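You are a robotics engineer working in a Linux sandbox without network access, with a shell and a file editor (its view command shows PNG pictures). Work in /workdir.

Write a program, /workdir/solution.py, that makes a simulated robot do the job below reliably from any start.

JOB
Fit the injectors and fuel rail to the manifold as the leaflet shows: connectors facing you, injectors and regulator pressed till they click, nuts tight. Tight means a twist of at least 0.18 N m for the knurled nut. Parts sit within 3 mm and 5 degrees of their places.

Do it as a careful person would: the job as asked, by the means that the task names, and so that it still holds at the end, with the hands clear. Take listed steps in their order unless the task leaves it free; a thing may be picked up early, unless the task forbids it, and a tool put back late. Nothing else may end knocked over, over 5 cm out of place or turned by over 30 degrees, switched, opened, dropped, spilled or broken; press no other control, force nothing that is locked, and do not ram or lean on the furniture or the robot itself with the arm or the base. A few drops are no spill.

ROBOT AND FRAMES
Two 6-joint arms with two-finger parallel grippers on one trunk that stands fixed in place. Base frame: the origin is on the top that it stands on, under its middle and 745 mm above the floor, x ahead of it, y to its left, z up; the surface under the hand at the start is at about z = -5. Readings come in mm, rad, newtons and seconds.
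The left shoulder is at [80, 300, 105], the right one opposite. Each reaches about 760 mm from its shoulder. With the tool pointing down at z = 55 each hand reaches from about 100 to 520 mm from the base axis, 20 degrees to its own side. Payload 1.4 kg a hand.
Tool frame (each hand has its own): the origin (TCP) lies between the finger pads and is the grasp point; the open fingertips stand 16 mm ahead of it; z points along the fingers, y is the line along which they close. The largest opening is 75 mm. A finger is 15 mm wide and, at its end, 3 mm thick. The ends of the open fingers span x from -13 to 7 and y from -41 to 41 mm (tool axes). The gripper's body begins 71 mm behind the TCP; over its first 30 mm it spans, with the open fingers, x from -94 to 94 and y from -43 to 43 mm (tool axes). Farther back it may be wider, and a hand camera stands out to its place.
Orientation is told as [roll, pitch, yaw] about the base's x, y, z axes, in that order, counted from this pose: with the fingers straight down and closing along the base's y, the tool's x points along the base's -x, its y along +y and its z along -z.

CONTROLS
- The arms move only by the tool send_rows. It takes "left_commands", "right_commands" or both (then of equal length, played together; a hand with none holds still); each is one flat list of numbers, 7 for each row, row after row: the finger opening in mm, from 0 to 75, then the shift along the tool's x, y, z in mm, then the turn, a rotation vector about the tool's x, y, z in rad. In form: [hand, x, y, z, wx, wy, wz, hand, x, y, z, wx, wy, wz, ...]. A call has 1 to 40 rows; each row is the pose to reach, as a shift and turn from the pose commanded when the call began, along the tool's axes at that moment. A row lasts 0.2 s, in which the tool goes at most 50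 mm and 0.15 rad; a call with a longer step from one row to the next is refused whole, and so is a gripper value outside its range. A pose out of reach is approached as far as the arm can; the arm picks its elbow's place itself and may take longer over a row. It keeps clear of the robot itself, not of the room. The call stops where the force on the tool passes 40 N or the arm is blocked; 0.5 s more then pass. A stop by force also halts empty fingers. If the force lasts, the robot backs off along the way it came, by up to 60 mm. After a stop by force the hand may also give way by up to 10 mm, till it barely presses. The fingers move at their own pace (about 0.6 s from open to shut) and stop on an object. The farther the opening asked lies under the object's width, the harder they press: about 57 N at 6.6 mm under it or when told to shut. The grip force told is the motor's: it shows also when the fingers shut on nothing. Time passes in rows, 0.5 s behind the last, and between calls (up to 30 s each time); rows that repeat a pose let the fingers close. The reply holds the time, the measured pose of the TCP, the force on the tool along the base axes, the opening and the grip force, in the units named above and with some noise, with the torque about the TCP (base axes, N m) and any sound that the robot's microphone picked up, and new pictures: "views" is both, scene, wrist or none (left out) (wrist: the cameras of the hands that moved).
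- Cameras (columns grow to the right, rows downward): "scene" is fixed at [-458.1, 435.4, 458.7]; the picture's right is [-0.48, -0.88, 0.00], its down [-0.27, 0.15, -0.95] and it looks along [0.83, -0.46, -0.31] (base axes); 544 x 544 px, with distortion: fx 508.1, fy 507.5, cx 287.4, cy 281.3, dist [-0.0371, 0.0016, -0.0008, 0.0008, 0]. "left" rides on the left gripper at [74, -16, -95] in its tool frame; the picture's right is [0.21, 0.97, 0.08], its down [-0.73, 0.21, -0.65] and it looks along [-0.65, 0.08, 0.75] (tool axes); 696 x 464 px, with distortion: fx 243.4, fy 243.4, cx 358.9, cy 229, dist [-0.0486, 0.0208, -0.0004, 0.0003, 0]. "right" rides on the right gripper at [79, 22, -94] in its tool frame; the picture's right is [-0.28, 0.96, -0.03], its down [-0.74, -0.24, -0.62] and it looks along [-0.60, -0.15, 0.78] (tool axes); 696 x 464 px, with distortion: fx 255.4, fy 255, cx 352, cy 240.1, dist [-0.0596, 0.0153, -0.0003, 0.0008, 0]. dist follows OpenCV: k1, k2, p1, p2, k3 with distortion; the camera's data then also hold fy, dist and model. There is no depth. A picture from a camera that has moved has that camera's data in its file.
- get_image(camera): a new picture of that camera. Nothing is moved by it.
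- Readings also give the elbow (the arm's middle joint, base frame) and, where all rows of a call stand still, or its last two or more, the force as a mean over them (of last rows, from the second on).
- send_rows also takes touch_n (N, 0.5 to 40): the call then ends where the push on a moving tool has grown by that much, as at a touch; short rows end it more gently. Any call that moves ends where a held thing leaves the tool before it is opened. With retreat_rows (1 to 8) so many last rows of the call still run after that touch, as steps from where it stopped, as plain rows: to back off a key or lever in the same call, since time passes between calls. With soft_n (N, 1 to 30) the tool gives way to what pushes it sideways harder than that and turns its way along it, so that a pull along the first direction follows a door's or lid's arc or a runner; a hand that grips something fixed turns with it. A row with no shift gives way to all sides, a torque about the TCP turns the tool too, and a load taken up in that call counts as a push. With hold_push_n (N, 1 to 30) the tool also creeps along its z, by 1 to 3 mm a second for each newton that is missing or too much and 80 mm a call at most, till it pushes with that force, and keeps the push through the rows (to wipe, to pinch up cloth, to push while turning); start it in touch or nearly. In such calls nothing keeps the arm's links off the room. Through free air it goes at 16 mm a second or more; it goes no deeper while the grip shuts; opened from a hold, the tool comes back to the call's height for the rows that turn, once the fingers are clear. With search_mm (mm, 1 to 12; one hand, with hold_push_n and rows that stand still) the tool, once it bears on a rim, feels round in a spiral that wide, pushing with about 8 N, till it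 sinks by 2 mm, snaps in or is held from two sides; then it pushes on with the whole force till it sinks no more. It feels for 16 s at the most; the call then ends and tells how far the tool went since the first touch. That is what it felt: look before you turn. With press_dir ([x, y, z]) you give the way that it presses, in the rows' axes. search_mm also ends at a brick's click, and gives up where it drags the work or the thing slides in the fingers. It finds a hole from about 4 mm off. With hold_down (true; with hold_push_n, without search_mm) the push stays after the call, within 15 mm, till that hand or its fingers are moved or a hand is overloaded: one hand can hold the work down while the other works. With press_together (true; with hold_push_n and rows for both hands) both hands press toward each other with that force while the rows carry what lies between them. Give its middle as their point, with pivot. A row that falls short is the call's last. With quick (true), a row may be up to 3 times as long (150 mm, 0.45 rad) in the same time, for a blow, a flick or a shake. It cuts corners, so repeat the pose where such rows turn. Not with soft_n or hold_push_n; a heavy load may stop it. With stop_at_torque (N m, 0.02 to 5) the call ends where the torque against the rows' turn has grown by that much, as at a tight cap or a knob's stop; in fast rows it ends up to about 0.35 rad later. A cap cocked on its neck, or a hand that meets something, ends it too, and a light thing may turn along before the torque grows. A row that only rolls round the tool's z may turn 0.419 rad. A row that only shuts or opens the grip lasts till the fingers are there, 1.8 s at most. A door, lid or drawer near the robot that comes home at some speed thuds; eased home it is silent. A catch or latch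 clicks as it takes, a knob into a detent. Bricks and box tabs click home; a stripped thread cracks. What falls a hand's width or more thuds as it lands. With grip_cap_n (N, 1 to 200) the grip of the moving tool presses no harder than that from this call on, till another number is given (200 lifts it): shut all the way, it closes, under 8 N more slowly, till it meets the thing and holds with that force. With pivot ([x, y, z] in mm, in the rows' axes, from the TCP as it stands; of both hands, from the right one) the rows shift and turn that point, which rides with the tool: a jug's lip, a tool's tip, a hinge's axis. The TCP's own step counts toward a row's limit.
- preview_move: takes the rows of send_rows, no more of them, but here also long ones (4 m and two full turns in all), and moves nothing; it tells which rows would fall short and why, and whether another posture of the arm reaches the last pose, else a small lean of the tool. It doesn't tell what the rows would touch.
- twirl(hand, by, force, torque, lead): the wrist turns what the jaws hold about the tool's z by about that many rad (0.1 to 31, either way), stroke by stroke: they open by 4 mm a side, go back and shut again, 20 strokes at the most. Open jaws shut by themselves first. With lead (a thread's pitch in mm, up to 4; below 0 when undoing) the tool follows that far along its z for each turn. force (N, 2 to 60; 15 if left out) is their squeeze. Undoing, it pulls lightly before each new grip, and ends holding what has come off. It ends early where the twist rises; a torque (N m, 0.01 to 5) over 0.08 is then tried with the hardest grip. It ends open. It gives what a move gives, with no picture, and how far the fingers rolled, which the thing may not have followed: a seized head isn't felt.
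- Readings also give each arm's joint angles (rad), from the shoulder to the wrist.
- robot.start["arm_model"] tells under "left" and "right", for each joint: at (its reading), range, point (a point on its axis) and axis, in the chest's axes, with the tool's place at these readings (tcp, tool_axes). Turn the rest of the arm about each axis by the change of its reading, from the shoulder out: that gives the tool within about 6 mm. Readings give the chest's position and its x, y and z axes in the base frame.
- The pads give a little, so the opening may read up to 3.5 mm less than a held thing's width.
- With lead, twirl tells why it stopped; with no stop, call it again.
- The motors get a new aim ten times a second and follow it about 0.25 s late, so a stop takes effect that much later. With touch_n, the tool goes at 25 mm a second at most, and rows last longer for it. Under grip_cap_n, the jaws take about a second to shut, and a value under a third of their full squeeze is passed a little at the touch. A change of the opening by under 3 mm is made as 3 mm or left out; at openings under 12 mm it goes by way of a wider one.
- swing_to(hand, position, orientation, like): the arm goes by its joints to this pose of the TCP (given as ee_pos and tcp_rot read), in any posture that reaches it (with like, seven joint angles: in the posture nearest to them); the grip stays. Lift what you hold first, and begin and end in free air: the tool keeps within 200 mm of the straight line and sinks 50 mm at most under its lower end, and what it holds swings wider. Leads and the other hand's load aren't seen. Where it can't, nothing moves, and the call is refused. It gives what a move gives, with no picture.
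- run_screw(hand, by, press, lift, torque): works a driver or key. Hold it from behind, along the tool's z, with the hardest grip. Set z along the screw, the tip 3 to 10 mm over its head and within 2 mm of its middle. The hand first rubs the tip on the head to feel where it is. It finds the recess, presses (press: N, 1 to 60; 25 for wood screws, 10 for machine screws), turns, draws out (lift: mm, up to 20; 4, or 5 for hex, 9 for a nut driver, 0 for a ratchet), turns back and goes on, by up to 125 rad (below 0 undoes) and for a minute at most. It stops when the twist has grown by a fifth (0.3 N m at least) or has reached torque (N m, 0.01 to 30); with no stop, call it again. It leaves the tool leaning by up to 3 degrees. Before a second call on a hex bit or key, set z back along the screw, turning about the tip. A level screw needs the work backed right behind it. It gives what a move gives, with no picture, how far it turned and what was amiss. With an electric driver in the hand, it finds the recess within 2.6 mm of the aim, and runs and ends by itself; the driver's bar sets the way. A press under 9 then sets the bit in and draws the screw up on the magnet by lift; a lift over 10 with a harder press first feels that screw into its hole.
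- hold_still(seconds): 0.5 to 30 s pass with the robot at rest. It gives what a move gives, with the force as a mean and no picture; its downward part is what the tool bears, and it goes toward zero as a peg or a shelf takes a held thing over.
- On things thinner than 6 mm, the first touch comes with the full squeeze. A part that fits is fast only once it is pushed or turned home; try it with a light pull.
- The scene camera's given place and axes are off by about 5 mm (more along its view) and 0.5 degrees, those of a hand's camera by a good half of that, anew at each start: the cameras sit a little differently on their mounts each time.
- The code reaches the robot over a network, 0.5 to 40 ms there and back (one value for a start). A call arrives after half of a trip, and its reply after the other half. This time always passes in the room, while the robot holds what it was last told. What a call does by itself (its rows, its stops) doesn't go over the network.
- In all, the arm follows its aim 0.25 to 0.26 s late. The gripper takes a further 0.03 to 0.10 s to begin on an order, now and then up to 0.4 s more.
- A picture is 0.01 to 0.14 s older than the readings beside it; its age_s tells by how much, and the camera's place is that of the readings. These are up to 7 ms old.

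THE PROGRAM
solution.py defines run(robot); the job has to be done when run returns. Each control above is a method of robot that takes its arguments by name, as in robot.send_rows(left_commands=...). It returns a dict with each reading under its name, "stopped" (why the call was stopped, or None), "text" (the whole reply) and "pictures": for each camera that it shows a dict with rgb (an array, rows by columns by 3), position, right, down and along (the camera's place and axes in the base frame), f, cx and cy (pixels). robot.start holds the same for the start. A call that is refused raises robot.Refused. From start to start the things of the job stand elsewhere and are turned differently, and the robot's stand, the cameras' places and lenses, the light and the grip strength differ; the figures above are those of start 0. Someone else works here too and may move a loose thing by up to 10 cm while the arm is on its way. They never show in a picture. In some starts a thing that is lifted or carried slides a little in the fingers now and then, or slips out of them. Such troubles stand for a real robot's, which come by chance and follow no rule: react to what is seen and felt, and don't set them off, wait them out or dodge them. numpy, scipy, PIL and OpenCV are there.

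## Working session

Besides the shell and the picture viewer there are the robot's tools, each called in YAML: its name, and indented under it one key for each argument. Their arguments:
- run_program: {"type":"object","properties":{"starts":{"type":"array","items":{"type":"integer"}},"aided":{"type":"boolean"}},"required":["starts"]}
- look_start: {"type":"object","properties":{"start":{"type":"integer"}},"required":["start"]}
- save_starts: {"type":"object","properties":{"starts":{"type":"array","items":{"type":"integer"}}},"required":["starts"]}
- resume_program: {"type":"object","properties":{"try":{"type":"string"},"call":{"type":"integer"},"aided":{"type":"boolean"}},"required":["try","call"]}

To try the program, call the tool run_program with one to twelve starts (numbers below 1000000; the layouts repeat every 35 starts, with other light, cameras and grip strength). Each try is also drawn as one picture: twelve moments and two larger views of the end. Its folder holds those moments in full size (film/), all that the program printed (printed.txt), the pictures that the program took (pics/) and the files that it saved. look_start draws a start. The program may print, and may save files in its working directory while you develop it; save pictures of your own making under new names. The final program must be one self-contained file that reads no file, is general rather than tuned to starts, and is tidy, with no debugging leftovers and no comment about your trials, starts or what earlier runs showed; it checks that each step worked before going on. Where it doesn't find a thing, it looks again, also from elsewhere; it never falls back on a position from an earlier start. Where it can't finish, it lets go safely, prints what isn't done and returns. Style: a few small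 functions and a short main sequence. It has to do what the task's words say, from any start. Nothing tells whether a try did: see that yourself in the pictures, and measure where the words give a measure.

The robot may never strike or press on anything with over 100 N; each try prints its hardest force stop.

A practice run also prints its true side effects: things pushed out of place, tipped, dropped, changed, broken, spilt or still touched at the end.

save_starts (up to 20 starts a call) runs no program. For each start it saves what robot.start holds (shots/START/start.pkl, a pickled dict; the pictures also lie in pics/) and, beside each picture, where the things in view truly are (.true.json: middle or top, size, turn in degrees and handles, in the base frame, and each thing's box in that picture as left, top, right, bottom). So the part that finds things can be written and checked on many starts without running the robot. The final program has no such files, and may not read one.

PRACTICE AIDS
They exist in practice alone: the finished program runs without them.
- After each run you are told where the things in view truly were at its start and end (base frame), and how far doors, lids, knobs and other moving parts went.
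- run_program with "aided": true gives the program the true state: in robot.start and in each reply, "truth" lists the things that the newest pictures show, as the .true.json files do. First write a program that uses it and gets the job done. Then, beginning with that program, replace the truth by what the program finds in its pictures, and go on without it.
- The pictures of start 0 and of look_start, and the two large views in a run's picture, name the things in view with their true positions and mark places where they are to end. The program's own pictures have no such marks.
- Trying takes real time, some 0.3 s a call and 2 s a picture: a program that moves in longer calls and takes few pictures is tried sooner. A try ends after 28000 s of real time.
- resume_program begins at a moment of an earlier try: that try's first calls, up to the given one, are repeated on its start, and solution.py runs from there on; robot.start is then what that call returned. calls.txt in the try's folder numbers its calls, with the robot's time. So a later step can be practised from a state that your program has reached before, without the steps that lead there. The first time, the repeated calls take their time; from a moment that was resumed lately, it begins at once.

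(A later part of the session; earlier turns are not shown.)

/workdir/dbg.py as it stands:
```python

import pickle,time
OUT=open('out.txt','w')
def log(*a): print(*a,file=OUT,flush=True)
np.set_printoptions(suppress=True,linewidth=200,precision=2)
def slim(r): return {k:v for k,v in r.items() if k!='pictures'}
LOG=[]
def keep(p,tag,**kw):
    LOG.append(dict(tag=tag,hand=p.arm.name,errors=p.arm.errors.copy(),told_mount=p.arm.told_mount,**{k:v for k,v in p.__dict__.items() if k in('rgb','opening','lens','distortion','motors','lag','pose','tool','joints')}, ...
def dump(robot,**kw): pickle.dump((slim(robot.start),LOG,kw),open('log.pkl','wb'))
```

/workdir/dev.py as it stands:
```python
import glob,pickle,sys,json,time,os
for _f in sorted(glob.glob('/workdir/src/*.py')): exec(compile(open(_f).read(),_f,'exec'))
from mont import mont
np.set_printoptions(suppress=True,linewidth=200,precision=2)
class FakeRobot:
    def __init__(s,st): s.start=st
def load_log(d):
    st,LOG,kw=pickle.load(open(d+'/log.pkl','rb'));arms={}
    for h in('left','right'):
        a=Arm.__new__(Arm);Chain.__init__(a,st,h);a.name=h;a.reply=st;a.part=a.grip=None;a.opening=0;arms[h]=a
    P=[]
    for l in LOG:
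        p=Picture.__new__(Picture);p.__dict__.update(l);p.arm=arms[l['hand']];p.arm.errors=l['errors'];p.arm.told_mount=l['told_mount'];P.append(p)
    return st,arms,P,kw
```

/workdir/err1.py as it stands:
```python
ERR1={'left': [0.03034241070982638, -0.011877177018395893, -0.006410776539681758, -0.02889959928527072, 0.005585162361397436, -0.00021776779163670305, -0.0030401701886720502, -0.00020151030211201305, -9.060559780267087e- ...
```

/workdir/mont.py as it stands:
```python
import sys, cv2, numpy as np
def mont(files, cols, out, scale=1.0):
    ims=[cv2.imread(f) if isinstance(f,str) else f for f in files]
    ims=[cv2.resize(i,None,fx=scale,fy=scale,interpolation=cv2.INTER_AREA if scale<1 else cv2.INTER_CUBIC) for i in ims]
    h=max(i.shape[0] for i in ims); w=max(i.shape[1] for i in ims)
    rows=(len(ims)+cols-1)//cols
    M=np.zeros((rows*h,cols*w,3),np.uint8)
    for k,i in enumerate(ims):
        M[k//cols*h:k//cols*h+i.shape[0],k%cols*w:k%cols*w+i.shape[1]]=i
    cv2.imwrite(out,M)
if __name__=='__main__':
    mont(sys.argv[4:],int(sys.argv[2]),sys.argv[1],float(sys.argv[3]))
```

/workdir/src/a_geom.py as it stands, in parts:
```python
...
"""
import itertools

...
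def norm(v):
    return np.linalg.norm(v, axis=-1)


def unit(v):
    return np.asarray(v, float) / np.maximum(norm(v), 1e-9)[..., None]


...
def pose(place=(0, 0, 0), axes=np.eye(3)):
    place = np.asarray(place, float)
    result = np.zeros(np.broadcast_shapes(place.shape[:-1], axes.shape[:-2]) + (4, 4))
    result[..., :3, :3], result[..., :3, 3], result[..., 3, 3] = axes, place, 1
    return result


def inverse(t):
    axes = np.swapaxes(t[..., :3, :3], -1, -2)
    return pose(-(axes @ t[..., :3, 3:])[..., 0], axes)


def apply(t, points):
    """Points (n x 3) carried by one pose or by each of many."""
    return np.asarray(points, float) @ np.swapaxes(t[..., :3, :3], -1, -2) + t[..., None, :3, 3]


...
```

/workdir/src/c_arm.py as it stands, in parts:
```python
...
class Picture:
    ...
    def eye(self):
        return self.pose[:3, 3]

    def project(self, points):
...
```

```bash
cd /workdir
cat >> dev.py <<'E'
def vcrop(p,c,size,out=330,up=Z,gain=1.):
    z=unit(c-p.eye);x=unit(np.cross(z,up));y=np.cross(z,x);g=np.linspace(-size/2,size/2,out);U,V=np.meshgrid(g,g)
    uv=p.project(c+U[...,None]*x+V[...,None]*y).astype(np.float32);im=cv2.remap(p.rgb[...,::-1],uv[...,0],uv[...,1],cv2.INTER_CUBIC)
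    if gain!=1: im=(255*(im/255.)**(1/gain)).astype(np.uint8)
    def f(P):
        d=np.asarray(P,float)-p.eye;d=d*(norm(c-p.eye)/(d@z))[...,None];return (np.stack([d@x,d@y],-1)/size+.5)*(out-1)
    return im,f
def dline(im,a,b,col): cv2.line(im,tuple((np.clip(a,-2e3,2e3)*16).astype(int)),tuple((np.clip(b,-2e3,2e3)*16).astype(int)),col,1,cv2.LINE_AA,4)
E
python3 - <<'E'
from dev import *
st,arms,P,kw=load_log('runs/010_start1');ims=[]
for k,p in enumerate(P):
    T=p.other;im,f=vcrop(p,apply(T,[[-10,0,-60]])[0],260,440,-T[:3,2],1.7)
    for a,b,c in(([0,0,0],[30,0,0],(0,0,255)),([0,-p.w/2,0],[0,p.w/2,0],(0,255,0)),([0,0,0],[0,0,16],(255,0,0)),([-44,0,-71],[-44,0,-166],(0,255,255))): dline(im,*f(apply(T,[a,b])),c)
    cv2.circle(im,tuple(f(apply(T,[p.omount[:3,3]]))[0].astype(int)),3,(255,0,255))
    cv2.putText(im,f'{k} w{p.w:.0f} '+str(np.round(apply(inverse(T),[p.eye])[0])),(3,15),0,.5,(0,255,255),1);ims.append(im)
mont(ims[:12],4,'v/a.png')
E
```

```text
(no output)
```

View /workdir/v/a.png

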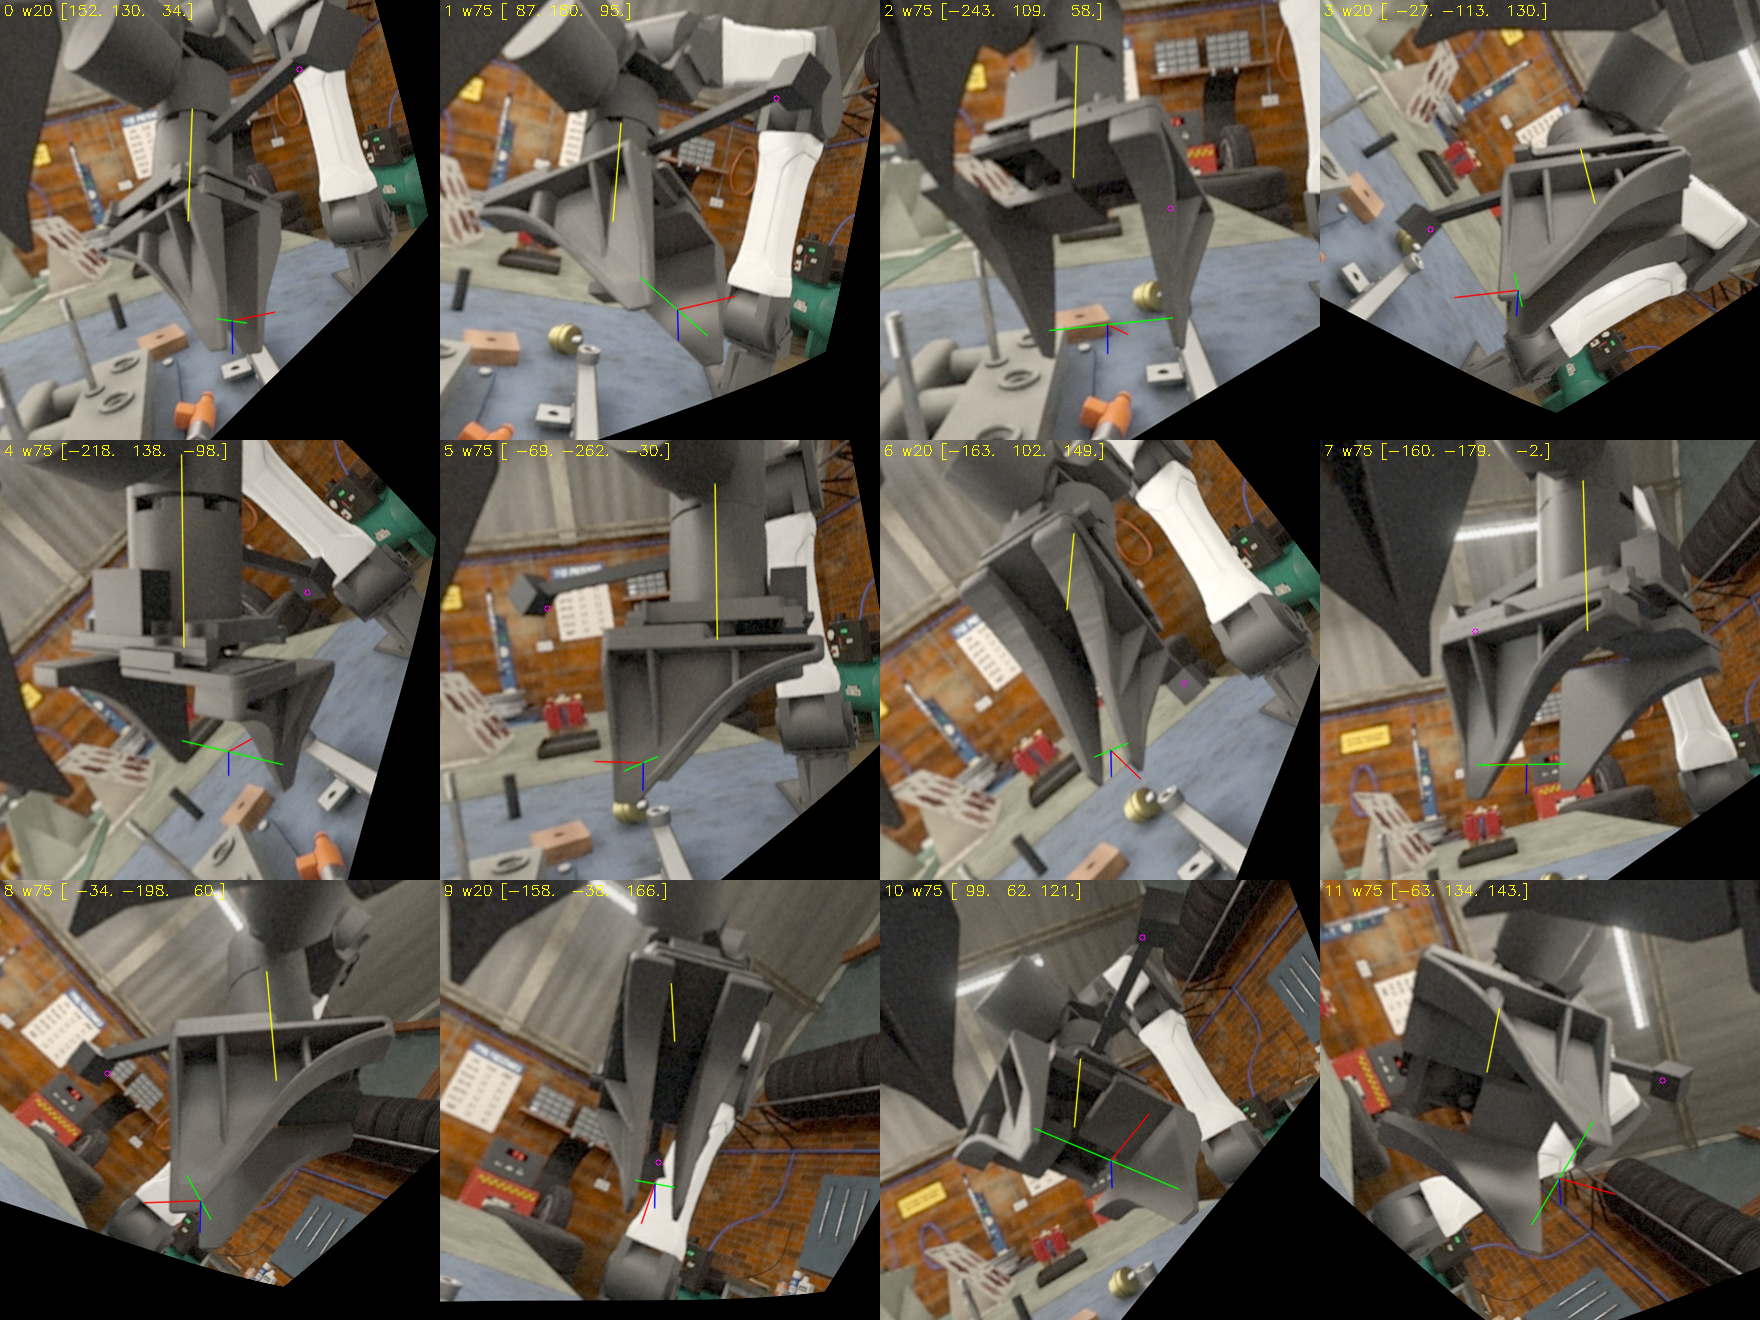

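```bash
cd /workdir; cat > src/e_shape.py <<'E'


# ---------------------------------------------------------------- shapes

class Shape:
    """Convex solids, with the creases and round sides that show as edges in a picture."""

    def __init__(self, solids=(), creases=(), sides=()):
        self.solids = list(solids)                      # the corners of each
        self.creases = np.reshape(creases, (-1, 6))     # point, direction
        self.sides = np.reshape(sides, (-1, 9))         # point on the axis, axis, radius, slope, left or right

    def __add__(self, other):
        return Shape(self.solids + other.solids, np.vstack([self.creases, other.creases]),
                     np.vstack([self.sides, other.sides]))

    def moved(self, t=np.eye(4), scale=1.0):
        def carried(rows):
            return np.c_[apply(t, rows[:, :3] * scale), rows[:, 3:6] @ t[:3, :3].T]
        return Shape([apply(t, corners * scale) for corners in self.solids], carried(self.creases),
                     np.c_[carried(self.sides), self.sides[:, 6:] * [scale, 1, 1]])

    @functools.cached_property
    def faces(self):
        return [np.unique(ConvexHull(corners).equations.round(5), axis=0) for corners in self.solids]

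    def distance(self, points):
        """How far points lie outside the shape (negative inside)."""
        return np.min([(points @ face[:, :3].T + face[:, 3]).max(-1) for face in self.faces], axis=0)

    def hides(self, eye, points, slack=0.5):
        """Which points are hidden from the eye by more than a graze."""
        hidden = np.zeros(len(points), bool)
        for face in self.faces:
            start, rate = face[:, :3] @ eye + face[:, 3] + slack, (points - eye) @ face[:, :3].T
            crossing = -start / np.where(abs(rate) < 1e-9, 1e-9, rate)
            hidden |= np.where(rate < 0, crossing, 0).max(1) < np.where(rate >= 0, crossing, 1).min(1, initial=1)
        return hidden

    def edges(self, eye):
        """Points and directions of all edges, hidden or not, as seen from the eye."""
        centre, axis, (radius, slope, hand) = self.sides[:, :3], self.sides[:, 3:6], self.sides[:, 6:].T
        along = ((eye - centre) * axis).sum(1)
        across = eye - centre - along[:, None] * axis
        cosine = np.clip((radius + slope * along) / np.maximum(norm(across), 1e-6), -1, 1)[:, None]
        out = cosine * unit(across) + hand[:, None] * np.sqrt(1 - cosine ** 2) * np.cross(axis, unit(across))
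        points = np.where(abs(cosine) < 1, centre + radius[:, None] * out, centre)
        return np.vstack([self.creases[:, :3], points]), np.vstack([self.creases[:, 3:], axis + slope[:, None] * out])

    def skin(self, spacing):
        """Points on the surface, about so far apart."""
        points = []
        for corners in self.solids:
            for a, b, c in corners[ConvexHull(corners).simplices]:
                n = int(2 * norm(np.array([a - b, b - c, c - a])).max() / spacing) + 2
                u, v = np.triu_indices(n + 1)
                points.append(a + np.outer(u / n, b - a) + np.outer(1 - v / n, c - a))
        points = np.vstack(self.solids + points)
        points = points[self.distance(points) > -0.5]
        return points[np.unique(np.round(points / spacing), axis=0, return_index=True)[1]]


def circle(count):
    angle = (np.arange(count) + 0.5) * 2 * np.pi / count
    return np.c_[np.cos(angle), np.sin(angle), np.zeros(count)]


def ring(radius, z, at=(0, 0)):
    """A circular crease."""
    out = circle(4 * int(3 + radius / 2))
    return Shape(creases=np.c_[out * radius + [*at, z], np.cross(Z, out)])


def line(a, b, spacing=4.0):
    """A straight crease."""
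    count = max(2, round(norm(np.subtract(b, a)) / spacing))
    return Shape(creases=np.c_[np.linspace(a, b, 2 * count + 1)[1::2], np.tile(unit(np.subtract(b, a)), (count, 1))])


def rod(radius, z0, z1, at=(0, 0), top=None, rims=(True, True)):
    """An upright cylinder, or a cone if the top has another radius."""
    top = radius if top is None else top
    count = max(2, int(min(abs(z1 - z0) / 2, 8 + abs(z1 - z0) / 8)))
    sides = [[*at, z0 + (z1 - z0) * f, *Z, radius + (top - radius) * f, (top - radius) / (z1 - z0), hand]
             for f in (np.arange(count) + 0.5) / count for hand in (-1, 1)]
    shape = Shape([np.vstack([circle(20) * radius + [*at, z0], circle(20) * top + [*at, z1]])], sides=sides)
    return sum((ring(r, z, at) for r, z, shows in zip((radius, top), (z0, z1), rims) if shows), shape)


def box(low, high, spacing=4.0):
    corners = np.array(list(itertools.product(*zip(low, high))), float)
    return sum((line(a, b, spacing) for a, b in itertools.combinations(corners, 2) if (a != b).sum() == 1), Shape([corners]))


def hull(*corners):
    return Shape([np.array(corners, float)])
E
sed -i 's/^import itertools/import functools\nimport itertools/' src/a_geom.py
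cat > src/f_models.py <<'E'


# The gripper in its tool frame: the finger on the +y side when shut, and the body.
FINGER = (hull([7, 0, 16], [-5, 0, 16], [7, 3, 16], [-5, 3, 16], [7, 0, -66], [7, 27, -66], [-60, 0, -46],
               [-60, 13, -46], [-60, 0, -66], [-60, 19, -66])
          + hull([-60, 0, -46], [-60, 13, -46], [-96, 0, -61], [-96, 14, -61], [-96, 0, -73], [-96, 14, -73],
                 [7, 0, -73], [7, 27, -73], [7, 0, -66], [7, 27, -66]))
PALM = (box([-94, -43, -92], [0, 43, -66]) + rod(30, -170, -92, (-44, 0)) + box([-96, -16, -118], [-70, 16, -92]))
E
cat >> dev.py <<'E'
def wire(im,f,shape,T,col):
    for c in shape.solids:
        h=ConvexHull(c);uv=f(apply(T,c))
        for k,s in enumerate(h.simplices):
            for m,nb in enumerate(h.neighbors[k]):
                if nb>k and h.equations[k,:3]@h.equations[nb,:3]<.9: a,b=np.delete(s,m);dline(im,uv[a],uv[b],col)
E
cat > g1.py <<'E'
from dev import *
st,arms,P,kw=load_log('runs/010_start1');ims=[]
for k in (5,8,7,4,2,0):
    p=P[k];T=p.other;im,f=vcrop(p,apply(T,[[-15,0,-70]])[0],260,600,-T[:3,2],1.7)
    e=apply(inverse(T),[p.eye])[0];sg=np.sign(e[1])
    wire(im,f,FINGER,T@np.diag([1,sg,1,1])@pose([0,p.w/2,0]),(0,255,0));wire(im,f,PALM,T,(0,255,255))
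    wire(im,f,box([-12,-12,-22],[12,12,2]),T@p.omount,(255,0,255))
    ims.append(im)
mont(ims,3,'v/a.png')
E
python3 g1.py
```

```text
(no output)
```

View /workdir/v/a.png

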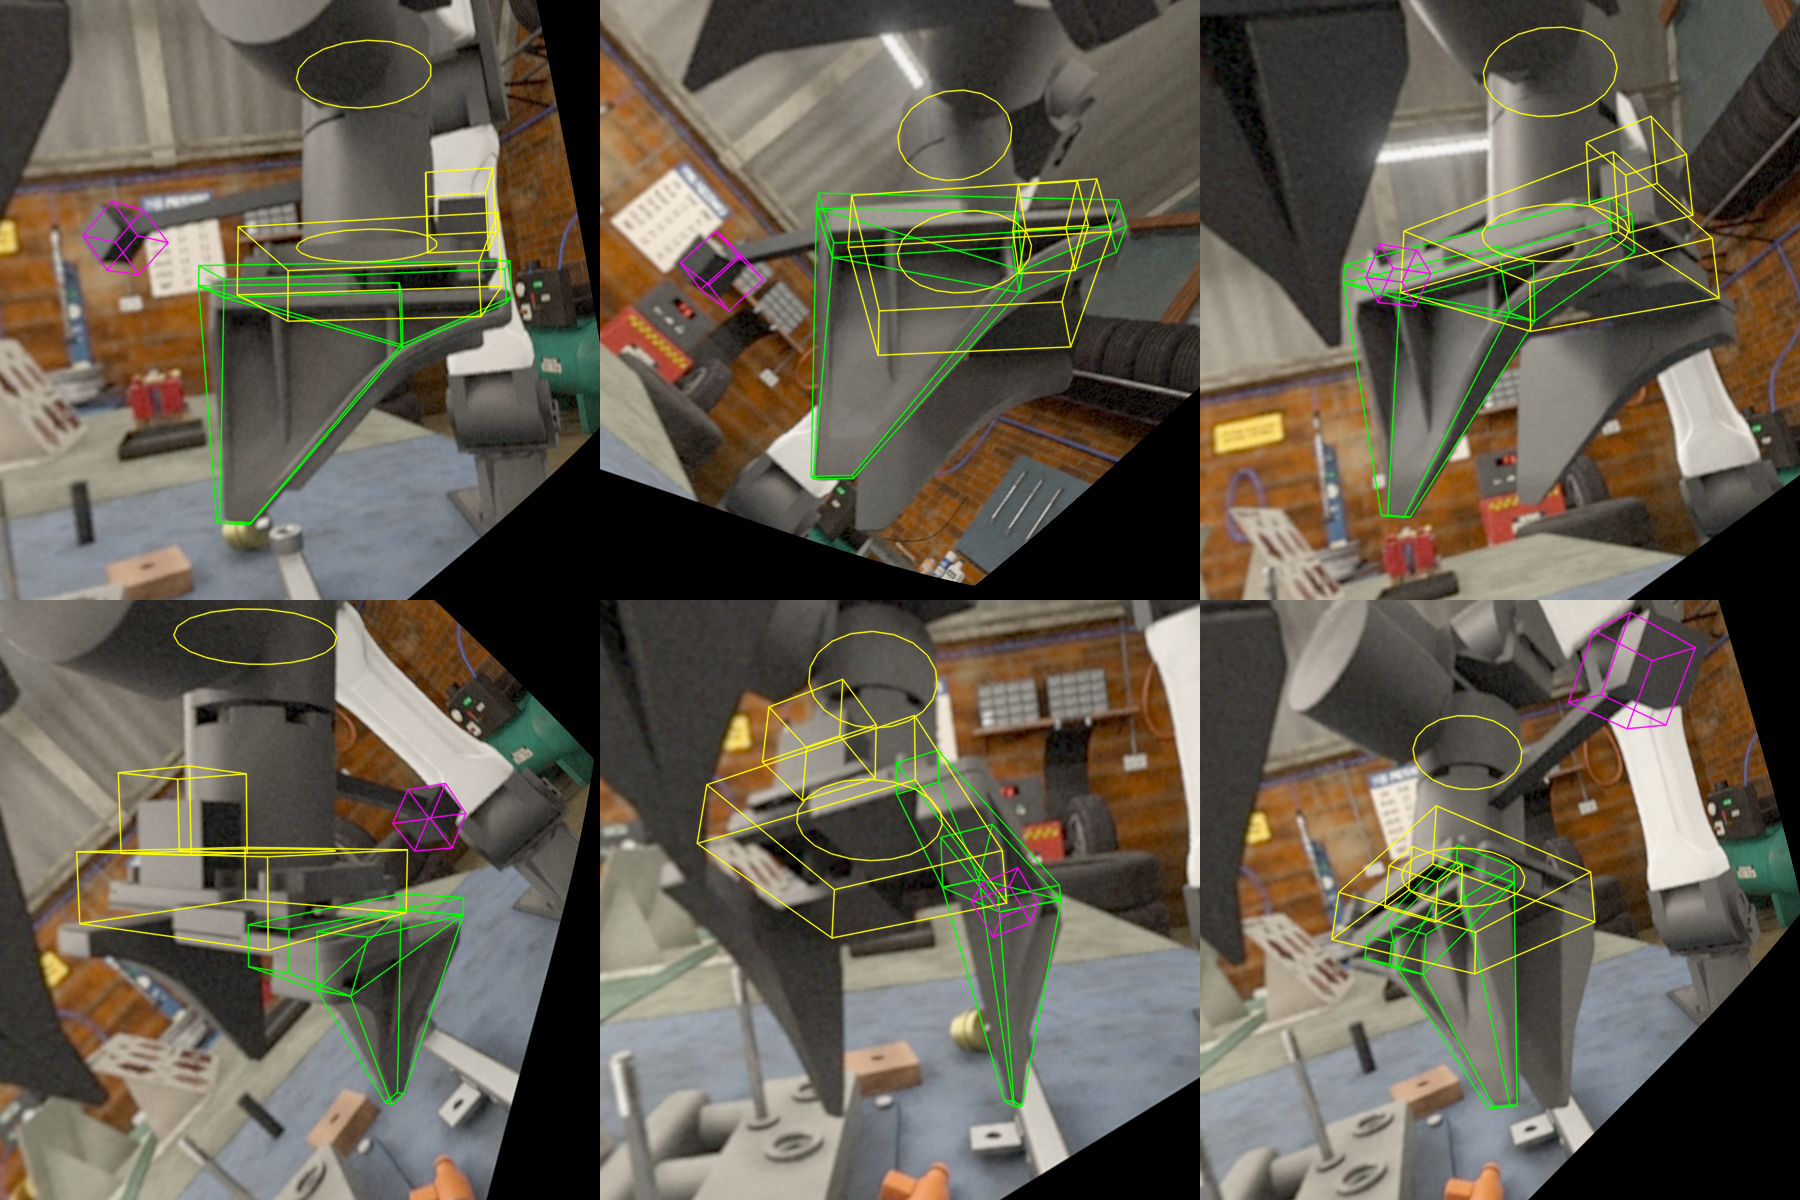

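```bash
cd /workdir && ls -la && wc -l src/*.py dbg.py dev.py
```

```text
total 140
drwxr-xr-x  8 agent agent  4096 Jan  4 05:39 .
drwxr-xr-x 22 root  root   4096 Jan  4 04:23 ..
-rw-r--r--  1 agent agent  3467 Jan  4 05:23 cal_test.py
-rw-r--r--  1 agent agent   560 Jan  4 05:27 dbg.py
-rw-r--r--  1 agent agent  2062 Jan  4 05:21 design.py
-rw-r--r--  1 agent agent  1627 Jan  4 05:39 dev.py
-rw-r--r--  1 agent agent  1169 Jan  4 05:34 err1.py
-rw-r--r--  1 agent agent  2026 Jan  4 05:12 fitkin.py
-rw-r--r--  1 agent agent   434 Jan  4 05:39 g1.py
-rw-r--r--  1 agent agent  1679 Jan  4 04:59 kin.py
-rw-r--r--  1 agent agent   622 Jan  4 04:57 mont.py
-rw-r--r--  1 agent agent   821 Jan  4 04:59 p1.py
-rw-r--r--  1 agent agent  1321 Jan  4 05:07 p2.py
-rw-r--r--  1 agent agent  1233 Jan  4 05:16 p3.py
-rw-r--r--  1 agent agent  2613 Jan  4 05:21 p4.py
-rw-r--r--  1 agent agent   126 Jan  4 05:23 p4defs.py
-rw-r--r--  1 agent agent    46 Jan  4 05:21 p4m.py
-rw-r--r--  1 agent agent  3431 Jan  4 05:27 p5.py
-rw-r--r--  1 agent agent  2806 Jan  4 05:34 p6.py
drwxr-xr-x  2 agent agent  4096 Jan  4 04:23 pics
-rw-r--r--  1 agent agent  2674 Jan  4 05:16 probe_lib.py
drwxr-xr-x 13 agent agent  4096 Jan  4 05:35 runs
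-rw-r--r--  1 agent agent  4994 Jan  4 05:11 sfm.py
drwxr-xr-x 33 agent agent  4096 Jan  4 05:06 shots
-rw-r--r--  1 agent agent 20010 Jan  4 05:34 solution.py
drwxr-xr-x  2 agent agent  4096 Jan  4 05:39 src
drwxr-xr-x  3 agent agent  4096 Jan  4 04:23 start0
drwxr-xr-x  2 agent agent  4096 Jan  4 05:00 v
-rw-r--r--  1 agent agent  1045 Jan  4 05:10 vis0.py
   71 src/a_geom.py
   63 src/b_kin.py
  151 src/c_arm.py
   89 src/d_cal.py
   96 src/e_shape.py
    8 src/f_models.py
   10 dbg.py
   28 dev.py
  516 total
```

```bash
cd /workdir && cat src/a_geom.py src/b_kin.py src/c_arm.py
```

```text
"""Fits seals, spacers, injectors, fuel rail, nuts and regulator to the manifold.

Lengths are in mm, angles in rad, and poses are 4 x 4 matrices in the base frame.
"""
import functools
import itertools

import cv2
import numpy as np
from scipy.optimize import least_squares
from scipy.spatial import ConvexHull
from scipy.spatial.transform import Rotation

# ---------------------------------------------------------------- geometry

X, Y, Z = np.eye(3)
DOWN = np.diag([-1.0, 1.0, -1.0])


def norm(v):
    return np.linalg.norm(v, axis=-1)


def unit(v):
    return np.asarray(v, float) / np.maximum(norm(v), 1e-9)[..., None]


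def spin(vector):
    """Rotation matrices from rotation vectors."""
    vector = np.asarray(vector, float)
    return Rotation.from_rotvec(vector.reshape(-1, 3)).as_matrix().reshape(vector.shape + (3,))


def about(axis, angle):
    return spin(np.asarray(angle, float)[..., None] * axis)


def rotvec(matrix):
    return Rotation.from_matrix(matrix.reshape(-1, 3, 3)).as_rotvec().reshape(matrix.shape[:-1])


def pose(place=(0, 0, 0), axes=np.eye(3)):
    place = np.asarray(place, float)
    result = np.zeros(np.broadcast_shapes(place.shape[:-1], axes.shape[:-2]) + (4, 4))
    result[..., :3, :3], result[..., :3, 3], result[..., 3, 3] = axes, place, 1
    return result


def inverse(t):
    axes = np.swapaxes(t[..., :3, :3], -1, -2)
    return pose(-(axes @ t[..., :3, 3:])[..., 0], axes)


def apply(t, points):
    """Points (n x 3) carried by one pose or by each of many."""
    return np.asarray(points, float) @ np.swapaxes(t[..., :3, :3], -1, -2) + t[..., None, :3, 3]


def nudge(t, twist):
    """A pose shifted by twist[:3] and turned about its own origin by twist[3:], both in base axes."""
    twist = np.asarray(twist, float)
    return pose(t[..., :3, 3] + twist[..., :3], spin(twist[..., 3:]) @ t[..., :3, :3])


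def shifted(t, shift):
    return pose(t[..., :3, 3] + shift, t[..., :3, :3])


def twist_between(a, b):
    return np.concatenate([b[..., :3, 3] - a[..., :3, 3],
                           rotvec(b[..., :3, :3] @ np.swapaxes(a[..., :3, :3], -1, -2))], -1)


# ---------------------------------------------------------------- kinematics

JOINTS = [0, 1, 3, 4, 5, 6]
SHOULDER, UPPER_ARM, FOREARM, FOREARM_BEND, WRIST = 20.0, 264.0, 252.24, -0.2402, 74.0
WRIST_TO_TCP = np.array([44.0, 0.0, 166.27])


class Chain:
    """One arm: a turret, three parallel joints, a side tilt and a roll."""

    def __init__(self, start, name):
        model = start["arm_model"][name]
        self.side, self.limits = np.sign(model["axis"][0][2]), np.array(model["range"])[JOINTS]
        self.base = np.round(np.add(model["point"][0][:2] + [0], start["chest position"]))

    def links(self, q):
        """The tool's pose, and a point on each joint's axis with that axis."""
        q1, q2, q3, q4, q5, q6 = np.moveaxis(np.asarray(q, float), -1, 0)
        turret = about(Z, self.side * q1)
        pitched = turret @ about(Y, q2 + q3 + q4 - np.pi)
        axes = pitched @ about(X, self.side * (np.pi / 2 - q5)) @ about(Z, -self.side * q6) @ DOWN
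        shoulder = self.base + SHOULDER * turret[..., 0]
        elbow = shoulder + UPPER_ARM * (turret @ about(Y, q2))[..., 2]
        wrist = elbow + FOREARM * (turret @ about(Y, q2 + q3 + FOREARM_BEND))[..., 2]
        centre = wrist - WRIST * pitched[..., 2]
        points = np.stack([self.base + 0 * elbow, shoulder, elbow, wrist, centre, centre], -2)
        turns = np.stack([self.side * turret[..., 2], *[turret[..., 1]] * 3,
                          -self.side * pitched[..., 0], self.side * axes[..., 2]], -2)
        return pose(centre + axes @ WRIST_TO_TCP, axes), points, turns

    def forward(self, q):
        return self.links(q)[0]

    def backward(self, t):
        """Joint angles for tool poses; NaN where they are too far."""
        centre = t[..., :3, 3] - t[..., :3, :3] @ WRIST_TO_TCP - self.base
        heading = np.arctan2(centre[..., 1], centre[..., 0])
        m = about(Z, -heading) @ t[..., :3, :3] @ DOWN
        pitch, tilt = np.arctan2(m[..., 0, 2], m[..., 2, 2]), -np.arcsin(np.clip(m[..., 1, 2], -1, 1))
        out = norm(centre[..., :2]) - SHOULDER + WRIST * np.sin(pitch)
        up = centre[..., 2] + WRIST * np.cos(pitch)
        cosine = (out ** 2 + up ** 2 - UPPER_ARM ** 2 - FOREARM ** 2) / (2 * UPPER_ARM * FOREARM)
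        elbow = np.arccos(np.where(abs(cosine) < 1, cosine, np.nan))
        q2 = np.arctan2(out, up) - np.arctan2(FOREARM * np.sin(elbow), UPPER_ARM + FOREARM * np.cos(elbow))
        q3 = elbow - FOREARM_BEND
        return np.stack([self.side * heading, q2, q3, pitch + np.pi - q2 - q3, np.pi / 2 - self.side * tilt,
                         -self.side * np.arctan2(m[..., 1, 0], m[..., 1, 1])], -1)

    def jacobian(self, q, point):
        """How a point that rides on the tool moves (rows 0 to 2) and turns (3 to 5) with each joint."""
        _, points, turns = self.links(q)
        return np.swapaxes(np.concatenate([np.cross(turns, point[..., None, :] - points), turns], -1), -1, -2)

    def weight(self, q):
        """Roughly the torques (N m) that the arm's own weight puts on the joints."""
        tool, points, turns = self.links(q)
        centres = np.stack([points[..., 1:3, :].mean(-2), points[..., 2:4, :].mean(-2), points[..., 4, :],
                            points[..., 4, :] + 60 * tool[..., :3, 2]], -2)
        borne = np.array([12, 10, 5, 8]) * (np.arange(6)[:, None] <= [1, 2, 3, 5])
        moments = borne @ centres - borne.sum(1)[:, None] * points
        return (np.cross(moments, -Z) * turns).sum(-1) / 1000


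# ---------------------------------------------------------------- arms and cameras

STIFFNESS = np.array([80.0, 80, 80, 10, 10, 10])
FRICTION_LAG = np.array([6.0, 11, 11, 8, 8, 6]) / 1000
# Joint offsets, play, flex, camera mount twist and base shift: usual values and how much they vary.
USUAL_ERRORS = np.r_[[0] * 6, np.array([-3, -1, -0.5, -1.2, -0.5, -1, 0, 1, 0.5, 4.5, 12, 0]) / 1000, [0] * 9]
ERROR_SPREAD = np.r_[[0.04] * 6, [0.001] * 6, np.array([0, 0.5, 1, 2, 4, 0]) / 1000, [3] * 3, [0.005] * 3, [1] * 3]


class Unfinished(Exception):
    """A step that could not be done."""


def read_tool(reply, name):
    return pose(reply[name + "_ee_pos"], Rotation.from_euler("xyz", reply[name + "_tcp_rot"]).as_matrix() @ DOWN)


def read_camera(shot):
    u, _, v = np.linalg.svd(np.array([shot["right"], shot["down"], shot["along"]], float).T)
    return pose(shot["position"], u @ v)


class Picture:
    """A hand camera's picture, with the state of the arm that took it."""

    def __init__(self, arm, shot):
        self.arm, self.rgb, self.opening = arm, shot["rgb"], arm.width
        self.lens = np.array([[shot["f"], 0, shot["cx"]], [0, shot.get("fy", shot["f"]), shot["cy"]], [0, 0, 1]])
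        self.distortion = np.array(shot.get("dist", np.zeros(5)), float)
        self.motors = arm.backward(read_camera(shot) @ inverse(arm.told_mount))
        self.lag = arm.aim - self.motors
        self.locate()

    def locate(self):
        self.joints = self.arm.true_joints(self.motors, self.lag)
        self.tool = self.arm.tool_at(self.joints)
        self.pose = self.tool @ self.arm.mount

    @property
    def eye(self):
        return self.pose[:3, 3]

    def project(self, points):
        local = (points - self.eye) @ self.pose[:3, :3]
        x, y = np.moveaxis(np.clip(local[..., :2] / np.maximum(local[..., 2:], 1), -2.2, 2.2), -1, 0)
        k1, k2, p1, p2, k3 = self.distortion
        r = x * x + y * y
        gain = 1 + r * (k1 + r * (k2 + r * k3))
        bent = [x * gain + 2 * p1 * x * y + p2 * (r + 2 * x * x), y * gain + p1 * (r + 2 * y * y) + 2 * p2 * x * y]
        return np.stack(bent, -1) * self.lens.diagonal()[:2] + self.lens[:2, 2]

    def sights(self, pixels):
        """Directions of pixels in the camera's axes."""
        flat = cv2.undistortPointsIter(np.asarray(pixels, float).reshape(-1, 1, 2), self.lens, self.distortion,
                                       None, None, (cv2.TERM_CRITERIA_COUNT, 12, 0))[:, 0]
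        return np.c_[flat, np.ones(len(flat))]

    def rays(self, pixels):
        return unit(self.sights(pixels) @ self.pose[:3, :3].T)


class Arm(Chain):
    """An arm that is driven in true joint angles, which differ from its motors' by self.errors."""

    def __init__(self, robot, name):
        super().__init__(robot.start, name)
        self.robot, self.name, self.errors = robot, name, USUAL_ERRORS.copy()
        self.reply, self.opening, self.part, self.grip = robot.start, 75.0, None, None
        self.told_mount = inverse(read_tool(robot.start, name)) @ read_camera(robot.start["pictures"][name])
        self.aim, self.aim_known = self.motors, False

    @property
    def motors(self):
        return self.backward(read_tool(self.reply, self.name))

    @property
    def joints(self):
        return self.true_joints(self.motors, self.aim - self.motors)

    @property
    def tool(self):
        return self.tool_at(self.joints)

    @property
    def mount(self):
        return nudge(self.told_mount, self.errors[18:24])

    @property
    def width(self):
        return self.reply[self.name + "_gripper_width"]

    def true_joints(self, motors, lag):
        offset, play, flex = self.errors[:18].reshape(3, 6)
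        return motors + offset + play * np.tanh(lag / 0.002) + flex * self.weight(motors)

    def motors_for(self, q):
        return q - self.errors[:6] - self.errors[12:18] * self.weight(q)

    def tool_at(self, q):
        return shifted(self.forward(q), self.errors[24:])

    def joints_for(self, tool):
        return self.backward(shifted(tool, -self.errors[24:]))

    def margin(self, q):
        """Distance to the nearest joint limit; negative where q is out of reach."""
        q = q - self.errors[:6]
        return np.nan_to_num(np.minimum(q - self.limits[:, 0], self.limits[:, 1] - q).min(-1), nan=-1)

    def look(self):
        return Picture(self, self.robot.get_image(camera=self.name)["pictures"][self.name])

    def play(self, aims, opening=None, **options):
        """Sends motor angles, one set a row. Tells whether all rows ran."""
        self.opening = self.opening if opening is None else float(np.clip(opening, 0, 75))
        aims = np.clip(aims, self.limits[:, 0] + 0.004, self.limits[:, 1] - 0.004)
        for first in range(0, len(aims), 40):
            chunk = aims[first:first + 40]
            steps = inverse(self.forward(self.aim)) @ self.forward(chunk)
            rows = np.c_[np.full(len(chunk), self.opening), steps[:, :3, 3], rotvec(steps[:, :3, :3])]
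            self.reply = self.robot.send_rows(**{self.name + "_commands": rows.ravel().tolist()}, **options)
            self.aim = chunk[-1]
            if self.reply["stopped"] or "short" in self.reply["text"]:
                self.aim, self.aim_known = self.motors, False
                return False
        return True

    def glide(self, aims, speed=35.0, rest=0, **options):
        """Moves through motor angles at so many mm a row, easing in and out."""
        corners = np.vstack([self.aim, aims])
        dense = np.vstack([np.linspace(a, b, 12, endpoint=False) for a, b in itertools.pairwise(corners)] + [corners[-1]])
        tools = self.forward(dense)
        steps = twist_between(tools[:-1], tools[1:])
        way = np.r_[0, np.cumsum(np.maximum(norm(steps[:, :3]), 320 * norm(steps[:, 3:])) + 1e-6)]
        count = int(way[-1] / speed + 1.9)
        pace = np.minimum(1, np.minimum(np.arange(count) + 0.6, count - np.arange(count) - 0.5) / 1.3)
        marks = np.cumsum(pace) / pace.sum() * way[-1]
        rows = np.stack([np.interp(np.r_[marks, [way[-1]] * rest], way, column) for column in dense.T], 1)
        return self.play(rows, **options)

    def recall_aim(self):
        """In free air, tells the robot an aim outright, so that later rows start from a known one."""
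        t = self.forward(self.aim)
        turn = Rotation.from_matrix(t[:3, :3] @ DOWN).as_euler("xyz")
        try:
            self.reply = self.robot.swing_to(hand=self.name, position=t[:3, 3].tolist(), orientation=turn.tolist())
            self.aim_known = True
        except self.robot.Refused:
            self.aim_known = False
```

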